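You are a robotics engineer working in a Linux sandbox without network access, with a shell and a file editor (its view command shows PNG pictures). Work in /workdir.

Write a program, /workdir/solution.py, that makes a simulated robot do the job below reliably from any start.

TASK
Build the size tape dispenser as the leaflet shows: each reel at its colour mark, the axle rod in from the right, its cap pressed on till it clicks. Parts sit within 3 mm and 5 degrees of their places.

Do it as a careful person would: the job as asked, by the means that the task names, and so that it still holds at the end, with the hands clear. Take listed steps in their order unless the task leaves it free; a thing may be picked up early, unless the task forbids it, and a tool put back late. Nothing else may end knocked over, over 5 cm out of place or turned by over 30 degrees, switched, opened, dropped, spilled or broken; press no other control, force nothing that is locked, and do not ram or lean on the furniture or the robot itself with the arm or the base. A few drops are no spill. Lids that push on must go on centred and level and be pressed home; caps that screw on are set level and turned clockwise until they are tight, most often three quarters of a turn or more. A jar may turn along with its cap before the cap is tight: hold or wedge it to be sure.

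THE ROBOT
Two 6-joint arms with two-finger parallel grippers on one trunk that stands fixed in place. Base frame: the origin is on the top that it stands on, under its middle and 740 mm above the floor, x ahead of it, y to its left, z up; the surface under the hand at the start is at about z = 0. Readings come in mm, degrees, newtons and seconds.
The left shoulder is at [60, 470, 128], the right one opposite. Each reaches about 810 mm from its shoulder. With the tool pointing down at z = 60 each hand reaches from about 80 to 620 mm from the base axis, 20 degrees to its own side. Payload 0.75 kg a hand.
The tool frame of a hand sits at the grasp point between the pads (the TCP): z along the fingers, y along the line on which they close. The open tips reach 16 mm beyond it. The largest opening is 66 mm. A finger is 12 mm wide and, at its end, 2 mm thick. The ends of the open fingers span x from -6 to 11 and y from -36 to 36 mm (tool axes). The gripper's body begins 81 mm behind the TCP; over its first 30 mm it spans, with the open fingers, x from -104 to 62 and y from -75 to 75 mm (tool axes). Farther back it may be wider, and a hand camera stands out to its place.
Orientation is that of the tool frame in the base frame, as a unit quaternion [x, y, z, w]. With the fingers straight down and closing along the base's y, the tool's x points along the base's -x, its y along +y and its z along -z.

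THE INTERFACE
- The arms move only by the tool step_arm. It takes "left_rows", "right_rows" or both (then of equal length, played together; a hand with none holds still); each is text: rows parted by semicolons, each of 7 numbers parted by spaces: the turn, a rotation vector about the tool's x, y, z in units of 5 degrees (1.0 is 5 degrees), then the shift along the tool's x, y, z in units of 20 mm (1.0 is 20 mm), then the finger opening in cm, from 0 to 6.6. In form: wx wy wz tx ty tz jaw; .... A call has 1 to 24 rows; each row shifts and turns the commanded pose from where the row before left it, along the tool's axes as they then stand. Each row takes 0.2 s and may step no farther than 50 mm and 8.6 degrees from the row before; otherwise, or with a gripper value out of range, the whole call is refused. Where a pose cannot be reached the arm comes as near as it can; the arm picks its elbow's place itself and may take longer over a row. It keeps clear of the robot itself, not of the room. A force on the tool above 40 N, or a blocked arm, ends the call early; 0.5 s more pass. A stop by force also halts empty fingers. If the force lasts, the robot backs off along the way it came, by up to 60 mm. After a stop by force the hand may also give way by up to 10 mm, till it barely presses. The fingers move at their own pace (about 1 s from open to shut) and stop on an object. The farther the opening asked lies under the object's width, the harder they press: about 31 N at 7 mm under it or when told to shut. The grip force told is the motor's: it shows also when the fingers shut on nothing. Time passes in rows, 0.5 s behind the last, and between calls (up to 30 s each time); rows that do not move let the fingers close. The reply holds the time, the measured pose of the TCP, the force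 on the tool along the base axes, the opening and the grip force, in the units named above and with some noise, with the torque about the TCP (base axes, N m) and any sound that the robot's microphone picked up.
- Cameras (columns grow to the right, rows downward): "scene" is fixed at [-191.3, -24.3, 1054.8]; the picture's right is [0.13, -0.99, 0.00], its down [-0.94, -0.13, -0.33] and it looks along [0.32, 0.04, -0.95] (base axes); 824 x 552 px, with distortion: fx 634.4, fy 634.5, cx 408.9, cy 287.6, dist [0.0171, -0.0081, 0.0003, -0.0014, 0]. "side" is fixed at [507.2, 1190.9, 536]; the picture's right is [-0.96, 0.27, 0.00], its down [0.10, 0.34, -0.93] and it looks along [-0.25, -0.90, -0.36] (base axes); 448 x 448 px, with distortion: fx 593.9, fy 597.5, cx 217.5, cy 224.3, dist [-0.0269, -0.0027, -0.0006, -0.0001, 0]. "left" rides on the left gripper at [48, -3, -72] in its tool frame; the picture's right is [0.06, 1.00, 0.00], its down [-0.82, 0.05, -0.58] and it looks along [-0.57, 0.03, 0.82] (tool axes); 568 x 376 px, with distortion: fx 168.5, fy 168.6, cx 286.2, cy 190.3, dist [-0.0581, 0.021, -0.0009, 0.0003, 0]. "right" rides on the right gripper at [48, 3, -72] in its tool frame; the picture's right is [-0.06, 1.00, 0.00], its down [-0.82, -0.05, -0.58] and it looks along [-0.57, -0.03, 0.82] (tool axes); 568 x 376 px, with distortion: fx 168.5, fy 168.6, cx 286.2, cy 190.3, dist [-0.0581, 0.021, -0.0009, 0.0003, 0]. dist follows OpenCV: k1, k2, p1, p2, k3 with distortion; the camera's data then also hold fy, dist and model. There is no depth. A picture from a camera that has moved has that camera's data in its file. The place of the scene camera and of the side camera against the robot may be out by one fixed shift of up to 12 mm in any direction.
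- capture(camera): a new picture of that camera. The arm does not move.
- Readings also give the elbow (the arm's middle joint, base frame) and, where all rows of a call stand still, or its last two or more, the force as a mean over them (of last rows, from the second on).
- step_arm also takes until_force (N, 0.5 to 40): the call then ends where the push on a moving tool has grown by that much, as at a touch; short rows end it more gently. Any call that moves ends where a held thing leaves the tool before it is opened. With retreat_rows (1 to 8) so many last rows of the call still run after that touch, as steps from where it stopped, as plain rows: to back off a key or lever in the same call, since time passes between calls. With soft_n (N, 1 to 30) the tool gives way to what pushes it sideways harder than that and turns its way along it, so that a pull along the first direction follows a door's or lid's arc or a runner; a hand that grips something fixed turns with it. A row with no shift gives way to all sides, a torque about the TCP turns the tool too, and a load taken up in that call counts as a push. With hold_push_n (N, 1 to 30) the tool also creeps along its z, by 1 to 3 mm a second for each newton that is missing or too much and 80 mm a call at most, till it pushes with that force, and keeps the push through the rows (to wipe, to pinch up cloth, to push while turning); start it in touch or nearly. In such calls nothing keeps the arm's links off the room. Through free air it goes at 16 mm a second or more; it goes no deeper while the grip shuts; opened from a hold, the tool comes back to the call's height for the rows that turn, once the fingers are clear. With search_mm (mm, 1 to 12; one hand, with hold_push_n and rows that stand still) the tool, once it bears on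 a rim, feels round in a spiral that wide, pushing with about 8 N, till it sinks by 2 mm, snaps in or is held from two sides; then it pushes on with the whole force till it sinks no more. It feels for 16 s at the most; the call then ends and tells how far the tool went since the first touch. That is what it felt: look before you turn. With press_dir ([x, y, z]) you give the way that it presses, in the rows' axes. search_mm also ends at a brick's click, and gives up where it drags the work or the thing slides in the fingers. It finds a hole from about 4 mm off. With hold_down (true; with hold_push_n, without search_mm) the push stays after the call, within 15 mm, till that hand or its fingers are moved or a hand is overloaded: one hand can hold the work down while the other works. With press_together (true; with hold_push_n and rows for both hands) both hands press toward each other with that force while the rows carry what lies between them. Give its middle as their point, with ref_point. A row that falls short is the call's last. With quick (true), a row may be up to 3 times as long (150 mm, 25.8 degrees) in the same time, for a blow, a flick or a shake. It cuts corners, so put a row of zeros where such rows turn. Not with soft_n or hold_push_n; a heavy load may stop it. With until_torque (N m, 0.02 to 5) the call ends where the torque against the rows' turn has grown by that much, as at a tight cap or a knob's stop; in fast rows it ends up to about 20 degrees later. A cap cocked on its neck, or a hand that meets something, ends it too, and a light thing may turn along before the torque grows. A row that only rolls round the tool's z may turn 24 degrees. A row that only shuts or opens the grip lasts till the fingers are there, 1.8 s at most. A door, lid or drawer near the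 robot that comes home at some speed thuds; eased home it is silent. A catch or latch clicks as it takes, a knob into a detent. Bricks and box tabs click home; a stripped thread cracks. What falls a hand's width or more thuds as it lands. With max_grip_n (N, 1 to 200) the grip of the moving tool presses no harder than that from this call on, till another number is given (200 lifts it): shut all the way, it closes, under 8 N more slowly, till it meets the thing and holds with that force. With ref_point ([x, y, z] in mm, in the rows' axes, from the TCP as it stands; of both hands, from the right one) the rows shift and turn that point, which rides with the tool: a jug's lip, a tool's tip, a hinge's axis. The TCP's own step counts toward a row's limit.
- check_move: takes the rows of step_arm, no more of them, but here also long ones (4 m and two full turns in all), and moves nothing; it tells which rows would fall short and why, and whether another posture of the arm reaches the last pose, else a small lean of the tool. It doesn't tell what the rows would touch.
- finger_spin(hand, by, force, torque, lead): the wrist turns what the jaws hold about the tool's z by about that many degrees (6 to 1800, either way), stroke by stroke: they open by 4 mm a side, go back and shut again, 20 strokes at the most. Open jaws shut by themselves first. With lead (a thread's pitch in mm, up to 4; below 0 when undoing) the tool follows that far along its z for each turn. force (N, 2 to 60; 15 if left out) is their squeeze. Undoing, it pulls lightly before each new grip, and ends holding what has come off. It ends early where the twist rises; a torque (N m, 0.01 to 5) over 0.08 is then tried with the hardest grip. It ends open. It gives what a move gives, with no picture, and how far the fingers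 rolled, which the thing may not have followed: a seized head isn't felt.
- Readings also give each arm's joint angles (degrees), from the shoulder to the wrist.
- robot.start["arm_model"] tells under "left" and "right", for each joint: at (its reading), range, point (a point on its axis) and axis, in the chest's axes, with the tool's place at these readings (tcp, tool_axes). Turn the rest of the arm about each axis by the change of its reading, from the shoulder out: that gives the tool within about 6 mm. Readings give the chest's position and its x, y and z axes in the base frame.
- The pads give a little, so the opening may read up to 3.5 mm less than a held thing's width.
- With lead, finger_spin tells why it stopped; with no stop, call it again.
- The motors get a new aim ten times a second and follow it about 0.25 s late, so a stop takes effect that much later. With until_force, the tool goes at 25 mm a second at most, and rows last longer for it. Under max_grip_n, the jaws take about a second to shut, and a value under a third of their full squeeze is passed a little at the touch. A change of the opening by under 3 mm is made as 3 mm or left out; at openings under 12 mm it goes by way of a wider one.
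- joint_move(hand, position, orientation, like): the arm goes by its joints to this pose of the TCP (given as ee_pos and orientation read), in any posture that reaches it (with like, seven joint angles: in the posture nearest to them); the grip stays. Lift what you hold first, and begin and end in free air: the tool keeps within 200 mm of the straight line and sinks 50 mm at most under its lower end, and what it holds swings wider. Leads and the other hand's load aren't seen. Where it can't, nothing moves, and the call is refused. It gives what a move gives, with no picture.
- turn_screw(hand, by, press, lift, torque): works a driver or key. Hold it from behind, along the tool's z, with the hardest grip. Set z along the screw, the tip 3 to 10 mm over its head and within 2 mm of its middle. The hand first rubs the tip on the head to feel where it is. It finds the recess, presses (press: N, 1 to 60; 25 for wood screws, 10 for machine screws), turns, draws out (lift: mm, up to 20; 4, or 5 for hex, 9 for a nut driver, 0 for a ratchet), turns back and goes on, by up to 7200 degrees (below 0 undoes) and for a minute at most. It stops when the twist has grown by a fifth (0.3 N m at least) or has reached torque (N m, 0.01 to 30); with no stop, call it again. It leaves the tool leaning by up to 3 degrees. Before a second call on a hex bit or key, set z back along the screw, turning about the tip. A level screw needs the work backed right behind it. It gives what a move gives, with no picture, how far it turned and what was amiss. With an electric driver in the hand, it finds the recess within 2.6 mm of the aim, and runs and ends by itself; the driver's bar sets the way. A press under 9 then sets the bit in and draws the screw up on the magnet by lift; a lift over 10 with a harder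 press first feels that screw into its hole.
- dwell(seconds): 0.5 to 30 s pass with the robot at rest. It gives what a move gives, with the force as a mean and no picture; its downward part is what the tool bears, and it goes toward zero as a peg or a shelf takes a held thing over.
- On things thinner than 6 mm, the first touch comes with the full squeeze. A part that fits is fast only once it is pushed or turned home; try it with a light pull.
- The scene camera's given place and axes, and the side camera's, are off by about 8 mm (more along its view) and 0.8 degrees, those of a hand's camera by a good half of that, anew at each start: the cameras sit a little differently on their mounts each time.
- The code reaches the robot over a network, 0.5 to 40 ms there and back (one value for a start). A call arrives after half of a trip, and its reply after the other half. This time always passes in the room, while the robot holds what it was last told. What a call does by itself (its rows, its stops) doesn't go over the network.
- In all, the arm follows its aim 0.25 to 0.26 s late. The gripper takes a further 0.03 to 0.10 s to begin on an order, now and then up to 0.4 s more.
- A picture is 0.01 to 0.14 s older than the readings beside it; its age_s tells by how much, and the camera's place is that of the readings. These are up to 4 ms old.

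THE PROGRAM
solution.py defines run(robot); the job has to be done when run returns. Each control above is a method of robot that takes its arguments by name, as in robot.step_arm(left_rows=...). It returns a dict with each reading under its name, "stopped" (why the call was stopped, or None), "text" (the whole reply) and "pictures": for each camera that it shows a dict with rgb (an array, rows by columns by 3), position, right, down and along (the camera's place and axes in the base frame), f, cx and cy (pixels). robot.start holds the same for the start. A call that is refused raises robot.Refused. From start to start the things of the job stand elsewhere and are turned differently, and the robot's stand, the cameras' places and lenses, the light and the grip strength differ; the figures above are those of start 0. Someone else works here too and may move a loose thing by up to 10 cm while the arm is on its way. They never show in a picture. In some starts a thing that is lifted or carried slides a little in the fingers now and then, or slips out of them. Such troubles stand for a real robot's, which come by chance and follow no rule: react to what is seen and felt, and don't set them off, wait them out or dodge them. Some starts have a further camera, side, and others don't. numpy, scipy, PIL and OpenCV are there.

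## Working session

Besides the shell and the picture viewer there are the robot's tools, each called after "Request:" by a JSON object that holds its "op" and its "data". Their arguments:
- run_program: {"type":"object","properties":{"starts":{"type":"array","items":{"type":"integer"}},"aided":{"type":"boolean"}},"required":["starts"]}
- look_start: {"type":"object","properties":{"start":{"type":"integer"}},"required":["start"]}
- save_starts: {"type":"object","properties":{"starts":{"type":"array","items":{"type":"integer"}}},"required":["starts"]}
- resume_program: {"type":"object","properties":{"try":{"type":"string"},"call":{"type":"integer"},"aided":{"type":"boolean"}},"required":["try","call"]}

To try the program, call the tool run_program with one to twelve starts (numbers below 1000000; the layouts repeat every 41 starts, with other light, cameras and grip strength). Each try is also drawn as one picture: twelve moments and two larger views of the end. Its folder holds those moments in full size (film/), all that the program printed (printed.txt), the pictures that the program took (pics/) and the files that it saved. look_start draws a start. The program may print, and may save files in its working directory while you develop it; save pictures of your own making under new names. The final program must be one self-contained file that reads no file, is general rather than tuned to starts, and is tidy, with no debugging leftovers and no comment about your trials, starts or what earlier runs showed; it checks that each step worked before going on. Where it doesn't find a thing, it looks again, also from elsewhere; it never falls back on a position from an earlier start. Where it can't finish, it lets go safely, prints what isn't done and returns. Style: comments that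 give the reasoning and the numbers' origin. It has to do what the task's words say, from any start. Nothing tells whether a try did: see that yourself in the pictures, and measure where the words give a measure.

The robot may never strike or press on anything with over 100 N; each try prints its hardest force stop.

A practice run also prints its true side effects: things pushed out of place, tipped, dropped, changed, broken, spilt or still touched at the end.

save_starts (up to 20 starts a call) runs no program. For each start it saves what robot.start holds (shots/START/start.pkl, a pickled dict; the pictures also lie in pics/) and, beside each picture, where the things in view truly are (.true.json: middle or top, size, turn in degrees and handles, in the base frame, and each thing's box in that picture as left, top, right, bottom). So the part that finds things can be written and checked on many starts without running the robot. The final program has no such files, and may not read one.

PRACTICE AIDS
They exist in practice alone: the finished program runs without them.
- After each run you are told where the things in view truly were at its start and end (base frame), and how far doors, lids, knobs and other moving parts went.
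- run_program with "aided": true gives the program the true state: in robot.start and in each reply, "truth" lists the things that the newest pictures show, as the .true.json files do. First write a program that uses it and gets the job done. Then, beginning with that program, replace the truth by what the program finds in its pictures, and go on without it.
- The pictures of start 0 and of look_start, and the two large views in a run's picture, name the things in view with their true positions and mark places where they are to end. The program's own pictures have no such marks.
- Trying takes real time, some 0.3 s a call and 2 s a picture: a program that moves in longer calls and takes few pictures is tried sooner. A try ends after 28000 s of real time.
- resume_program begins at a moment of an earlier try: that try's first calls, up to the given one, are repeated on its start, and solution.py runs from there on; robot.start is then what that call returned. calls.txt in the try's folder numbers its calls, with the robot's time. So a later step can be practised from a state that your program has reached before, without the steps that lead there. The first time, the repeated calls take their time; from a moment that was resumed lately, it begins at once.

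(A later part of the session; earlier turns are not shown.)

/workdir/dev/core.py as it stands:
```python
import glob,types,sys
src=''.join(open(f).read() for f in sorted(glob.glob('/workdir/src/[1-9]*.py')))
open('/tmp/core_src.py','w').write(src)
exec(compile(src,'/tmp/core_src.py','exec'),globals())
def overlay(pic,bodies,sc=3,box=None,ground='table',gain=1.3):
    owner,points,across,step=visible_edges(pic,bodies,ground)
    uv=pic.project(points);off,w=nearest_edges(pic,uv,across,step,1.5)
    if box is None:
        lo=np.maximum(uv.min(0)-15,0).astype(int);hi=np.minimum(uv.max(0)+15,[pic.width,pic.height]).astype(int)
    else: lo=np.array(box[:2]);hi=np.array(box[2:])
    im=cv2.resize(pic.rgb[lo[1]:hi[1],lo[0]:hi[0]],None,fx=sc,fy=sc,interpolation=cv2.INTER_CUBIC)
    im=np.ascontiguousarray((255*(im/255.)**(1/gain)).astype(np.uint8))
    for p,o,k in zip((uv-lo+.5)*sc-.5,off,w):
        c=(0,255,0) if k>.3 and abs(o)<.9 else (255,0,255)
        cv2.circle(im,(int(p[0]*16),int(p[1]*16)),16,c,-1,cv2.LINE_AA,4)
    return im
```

View /workdir/v/a.png

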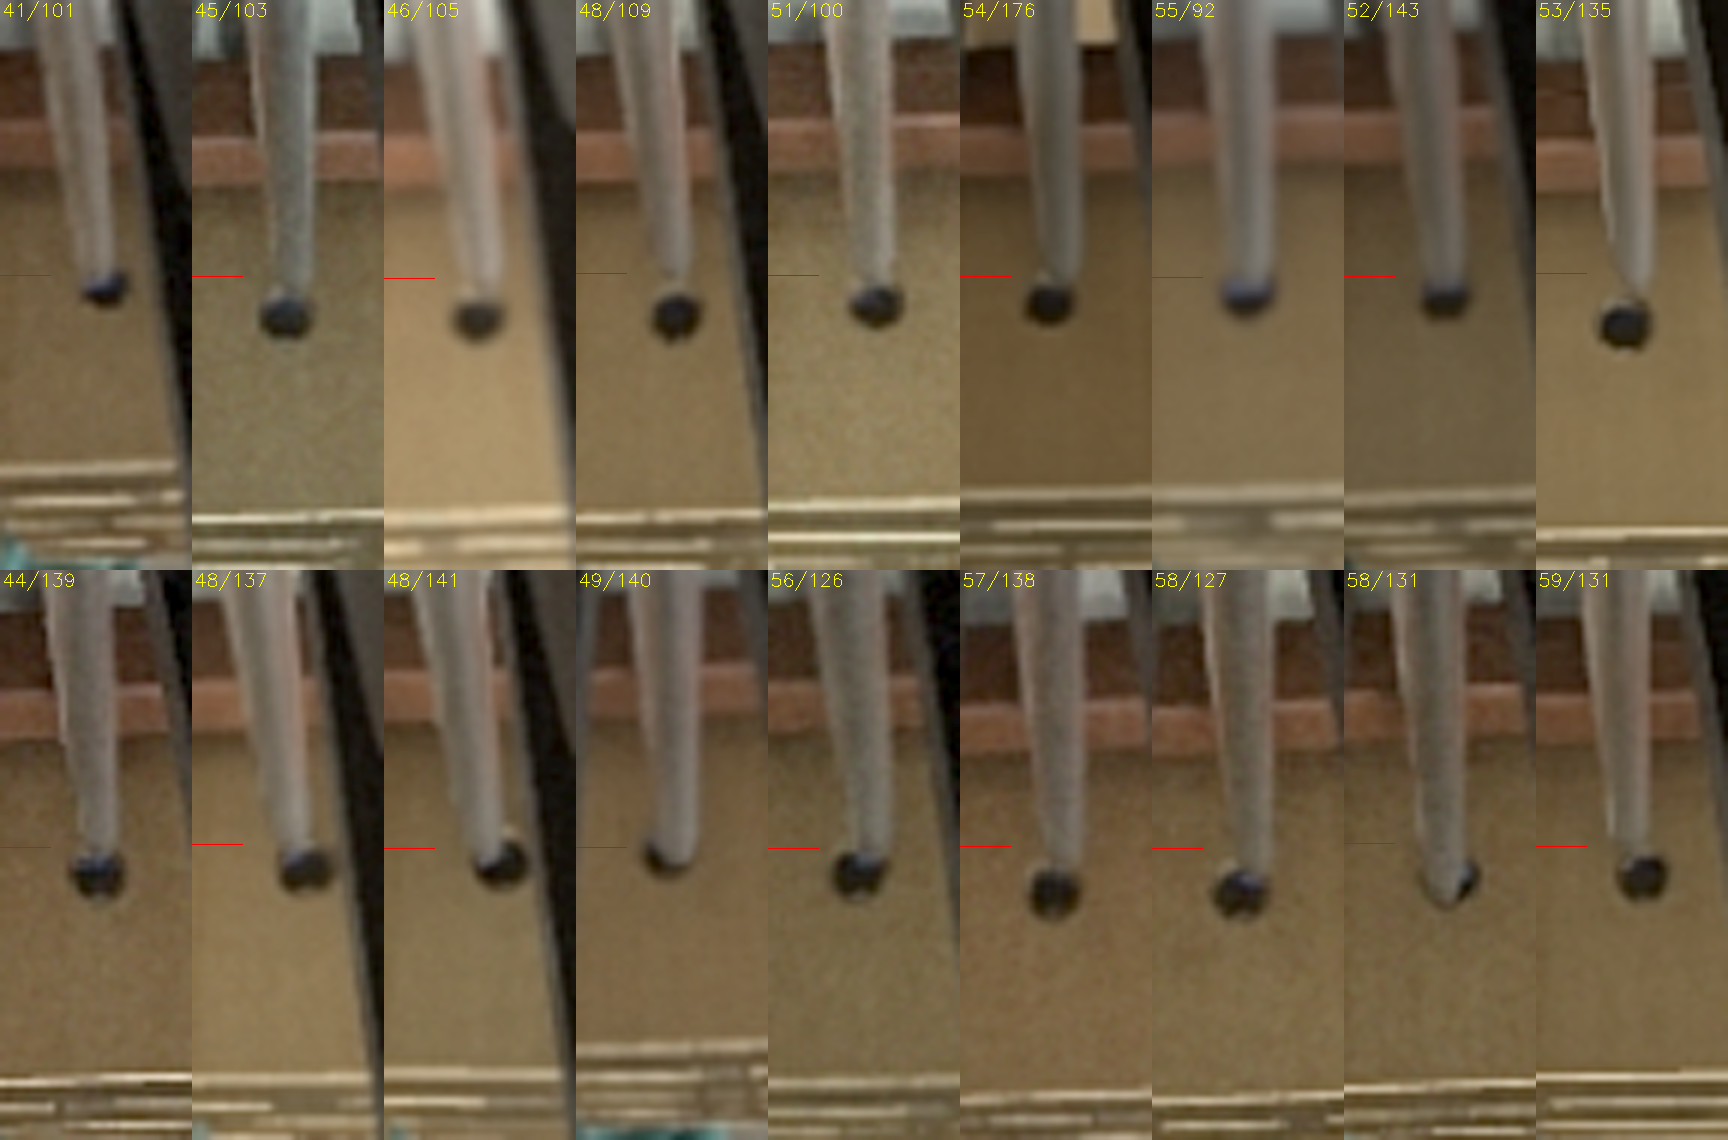

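```bash
cd /workdir/runs; p(){ echo "== $1"; awk -F'[][ ]' -v a=$2 -v b=$3 '$2>=a && $2<=b' $1/log.txt | grep -v "hint\|  #\|checkpoint" | cut -c1-150; }; p 032_start44 100 150; p 032_start49 505 546; p 032_start57 318 331; p 032_start56 655 668;  p 032_start56 840 892; p 032_start56 935 989; grep -h squeeze 032_start{44,48,49,56,57,58}/log.txt | cut -c1-130
```

```text
== 032_start44
[104 191s] fit divider 0.82 [ 0.19 -0.27  0.33  0.11  0.3   0.04]
[110 198s] took divider 5.30
[117 205s] fit divider 0.34 [-0.   -0.06 -0.    0.05 -0.    0.04]
[120 211s] fit divider 0.58 [-0.85 -0.05 -2.9   0.01  0.19  0.  ]
[120 211s] aside [-0.79 -0.22 -2.74  0.01  0.14  0.12] [ 0.05  0.18 -0.15 -0.    0.04 -0.12]
[123 215s] miss [ 0.83  0.06  8.7   0.26 -0.11  0.06]
[124 216s]   pressed 2.00 6.90
[125 217s]   pressed 2.00 5.79
[126 218s]   pressed 2.00 4.20
[127 220s]   pressed 2.00 3.68
[128 221s]   pressed 3.30 3.50
[128 221s] down [-1.5   1.73  3.5   0.49 -0.22  0.16] [-2.8 -2.4  8.7]
[135 230s] fit divider 0.59 [ 1.79 -0.1   4.85  0.45 -6.67  0.15]
[135 230s] check divider True [ 1.79 -0.1   4.85  0.45 -6.67  0.15]
[135 230s] TROUBLE the divider does not sit right
[142 244s] fit divider 0.84 [-0.19  0.13  1.59 -0.63 -0.23 -0.05]
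[142 244s] check divider True [ 1.42  0.01  6.41 -0.17 -6.9   0.06]
[145 247s] fit divider 0.91 [-0.44  0.    0.22  0.12  0.01 -0.01]
[150 253s] took divider 5.30
== 032_start49
[505 722s] lowered [-0.57 -0.35 -1.14  0.14 -0.02 -0.17] [1.1 4.2 2.1]
[511 727s] fit blue reel 0.89 [ 0.19 -1.39 -0.04  0.43 -0.   -0.3 ]
[511 727s] centre blue reel True [ 0.19 -1.51 -0.04  0.43 -0.   -0.3 ]
[515 736s] took blue reel 54.00
[521 741s] fit blue reel 0.94 [-0.08 -0.97  0.06  0.25 -0.   -0.21]
[521 741s] centre blue reel True [-0.08 -1.67  0.06  0.25 -0.   -0.21]
[526 751s] took blue reel 54.00
[532 756s] fit blue reel 0.88 [ 0.61  1.09  0.47  0.39 -0.    0.03]
[532 756s] centre blue reel True [0.61 1.48 0.47 0.39 0.   0.03]
[536 764s] took blue reel 54.10
[542 769s] fit blue reel 0.89 [ 0.55  0.81  0.26  0.14 -0.   -0.12]
[542 769s] centre blue reel True [ 0.55  2.11  0.26  0.14 -0.   -0.12]
[546 778s] fit blue reel 0.95 [-0.22  0.26 -0.14 -0.41  0.   -0.07]
[546 778s] check blue reel True [ 0.33  2.37  0.12 -0.27  0.   -0.19]
[546 778s] TROUBLE the blue reel does not sit right
== 032_start57
[320 474s] took red reel 54.20
[323 477s] fit red reel 0.98 [-0.07  0.24  0.09  0.83 -0.   -0.07]
[329 489s] fit red reel 0.81 [-0.04 -0.16  0.01  0.16 -0.   -0.06]
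[331 492s]    reply step_arm {'stopped': "stopped in row 1 (right hand): the force on the tool changed by as much as was asked; the commanded pose now
[331 492s] TROUBLE the right arm was stopped: stopped in row 1 (right hand): the force on the tool changed by as much as was asked; the commanded pose
== 032_start56
[657 950s] lowered [-0.57  1.32 -0.37  0.14 -0.09 -0.05] [0.4 7.2 9.6]
[667 969s] spot cap 1.34 (array([162.,  50.,   9.]), 1, np.True_)
[667 969s] fit cap 0.80 [ 0.14 -0.23  0.16 -0.04  0.    0.05]
[667 969s] TROUBLE there is no room to grasp the cap
== 032_start56
[841 1246s] fit roller 0.41 [ 0.1  -0.01  0.53  0.14  0.   -0.08]
[844 1250s] fit roller 0.54 [ 0.03  0.04 -0.01  0.06 -0.   -0.  ]
[848 1255s] miss [ 0.23  0.83  5.28 -0.04  0.   -0.22]
[849 1256s]   pressed 2.00 -1.94
[849 1256s] down [-0.14  0.41 -1.94 -0.05 -0.    0.08]
[854 1261s] fit roller 0.34 [-0.06 -1.11 -0.3  -0.38  0.   -0.03]
[854 1261s] centre roller False [ 0.    0.41  0.   -0.   -0.   -0.  ]
[857 1269s] fit roller 0.74 [ 0.18 -0.91 -0.89 -0.38  0.    0.06]
[857 1269s] check roller True [ 0.18 -0.51 -0.89 -0.38 -0.    0.06]
[861 1277s] fit roller 0.35 [ 0.1   0.13  0.2   0.08 -0.    0.06]
[866 1283s] took roller 4.60
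[868 1286s] roller hold [  0.   -19.79   6.38  -0.26   0.26  90.  ]
[873 1293s] fit roller 0.74 [ 0.44  0.03  1.93  0.22 -0.    0.1 ]
[878 1298s] fit roller 0.74 [ 0.05 -0.02 -0.14  0.11 -0.    0.03]
[881 1303s] miss [ 0.85  1.05  7.96  0.19 -0.   -0.09]
[882 1304s]   pressed 2.00 4.85
[883 1306s]   pressed 2.00 1.75
[884 1307s]   pressed 2.00 0.05
[884 1307s] down [ 0.42 -0.52  0.05 -0.12  0.   -0.11]
[889 1311s] fit roller 0.36 [-0.02 -1.88 -0.38 -0.54 -0.   -0.06]
[889 1311s] centre roller False [ 0.   -0.52  0.    0.   -0.    0.  ]
[892 1319s] fit roller 0.69 [ 0.41 -3.22  0.07 -0.21 -0.   -0.04]
[892 1319s] check roller True [ 0.41 -3.75  0.07 -0.21  0.   -0.04]
[892 1319s] TROUBLE the roller does not sit right
== 032_start56
[936 1405s] fit roller 0.68 [ 0.23  0.31 -0.39  0.02  0.    0.06]
[936 1405s] check roller True [ 0.65 -3.44 -0.32 -0.19 -0.    0.02]
[939 1414s] fit roller 0.40 [-0.14  0.98 -0.16  0.2  -0.   -0.05]
[944 1422s] took roller 5.20
[950 1428s] fit roller 0.41 [ 0.1   1.06 -0.23  0.29  0.    0.06]
[950 1428s] centre roller True [ 0.1   2.39 -0.23  0.29  0.    0.06]
[955 1436s] took roller 5.00
[961 1441s] fit roller 0.45 [-0.14 -0.2   0.    0.07 -0.   -0.03]
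[961 1441s] centre roller True [-0.14 -2.58  0.    0.07 -0.   -0.03]
[965 1449s] took roller 5.20
[971 1454s] fit roller 0.41 [ 0.03 -0.88  0.17 -0.13 -0.    0.09]
[971 1454s] centre roller True [ 0.03 -1.81  0.17 -0.13 -0.    0.09]
[980 1465s] took roller 5.00
[986 1470s] fit roller 0.48 [ 0.08 -0.55  0.07 -0.06 -0.    0.02]
[986 1470s] centre roller True [ 0.08 -1.83  0.07 -0.06 -0.    0.02]
[989 1478s] fit roller 0.71 [ 0.32 -0.67 -0.39 -0.28  0.    0.04]
[989 1478s] check roller True [ 0.39 -2.5  -0.32 -0.34 -0.    0.07]
[989 1478s] TROUBLE the roller does not sit right
[795 1141s] squeeze 4 [ 1.3  1.6 -2.7] [-3.7 -6.9  1. ] [1.39 0.01 0.58 0.   0.   0.  ]
[796 1143s] squeeze 7 [-8.1 15.1  2.2] [ 8.2 -1.  -2.6] [-0.81 -2.75  1.77  0.24  2.4   0.28]
[797 1144s] squeeze 10 [-4.1 16.2  1.8] [ -1.6 -10.7  -4.2] [ 1.14 -4.74 -0.58 -2.22  0.86 -1.71]
[755 1049s] squeeze 4 [ 3.  -2.1  1.6] [-1.2 -3.4 -2. ] [-0.1  -0.02  0.19  0.    0.    0.  ]
[756 1050s] squeeze 7 [-6.4 15.7  2.3] [ 3.3 -4.1  2.4] [-0.78 -2.97  1.45 -2.63  2.81  1.45]
[757 1052s] squeeze 10 [-6.4 14.9  2. ] [ 7.1 -6.   0.6] [ 0.95 -7.5  -0.27  1.84 -1.03  0.93]
[781 1124s] squeeze 4 [-1.2  5.8  3.6] [ 1.7 -3.5 -2.4] [-0.46  0.    0.51  0.    0.    0.  ]
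[782 1125s] squeeze 7 [-3.5 12.5 -0.1] [ 7.6 -2.2 -3.5] [ 0.33 -2.81 -0.59  0.56  2.17  0.83]
[783 1127s] squeeze 10 [ 2.2 10.8 -3.3] [ -5.4 -17.3   0.4] [ 1.51 -4.96  0.13 -1.33  0.05  0.59]
[773 1136s] squeeze 4 [-4.9  5.9 -0.3] [-4.5 -9.4  0.2] [0.77 0.01 0.29 0.   0.   0.  ]
[774 1137s] squeeze 7 [-7.8 13.1  1.3] [ 5.6 -1.5 -0.3] [-2.29 -2.53  1.52 -0.16  2.46  1.8 ]
[775 1139s] squeeze 10 [-7.2 17.   4.1] [ 7.1 -3.1 -2.8] [-0.62 -5.46 -0.45  0.46  1.37  0.82]
[757 1082s] squeeze 4 [1.9 1.7 2.4] [-2.3 -5.2 -1.4] [-0.33  0.02  0.72  0.    0.    0.  ]
[758 1084s] squeeze 7 [-6.8 13.9  1.4] [ 7.5 -0.2 -2. ] [-2.39 -3.06  1.57  1.73  1.81  0.92]
[759 1085s] squeeze 10 [-5.2 15.1  0.3] [-1.2 -9.8 -6. ] [-0.56 -5.14  0.17 -1.66  0.67 -1.56]
[679 983s] squeeze 4 [1.4 3.4 4.6] [ -6.3 -12.2  -0.3] [0.29 0.01 0.33 0.   0.   0.  ]
[680 984s] squeeze 7 [-6.8 11.8  0.3] [ 8.  -2.  -1.5] [-0.87 -2.16 -0.51  2.47  0.55  0.26]
```

```bash
cd /workdir/dev; grep -E "^\[(861|873|889|892|950) .*#" ../runs/032_start56/log.txt | cut -c1-150; python tv.py 032_start56 $(grep -E "^\[(861|873|889|892) .*#.*\+roller" ../runs/032_start56/log.txt | sed 's/.*#\([0-9]*\) .*/\1/') -f
```

```text
[861 1277s]   #196 board+roller BOA137/63 ROL179/54
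[861 1277s]   #197 board+roller BOA135/65 ROL206/34
[861 1277s]   #198 board BOA135/67 ROL206/34
[861 1277s]   #199 board BOA154/23 ROL103/34
[861 1277s]   #200 board BOA119/37 ROL81/2
[861 1277s]   #201 roller ROL209/35
[873 1293s]   #202 base+roller BAS178/74 DIV92/75 DIV117/83 DIV24/75 DIV4/100 DIV16/81 red7/85 gre89/85 blu125/96 ROL78/93 ROL105/74
[889 1311s]   #204 base+roller BAS205/76 DIV127/84 DIV105/92 DIV37/86 DIV33/84 DIV55/89 red22/77 yel21/85 gre125/89 blu136/89 THR6/50 ROL102/86 ROL66/
[889 1311s]   #205 roller ROL71/30
[892 1319s]   #206 base+roller BAS504/66 DIV74/74 DIV110/72 DIV76/67 DIV110/65 DIV79/64 red46/82 yel91/82 gre149/77 blu35/91 ROL96/98 ROL207/69
[950 1428s]   #223 base+roller BAS240/75 DIV32/96 DIV52/76 DIV121/85 DIV101/91 red109/77 yel121/95 gre114/94 blu16/100 ROL94/98 ROL79/40
[950 1428s]   #224 roller ROL84/42
```

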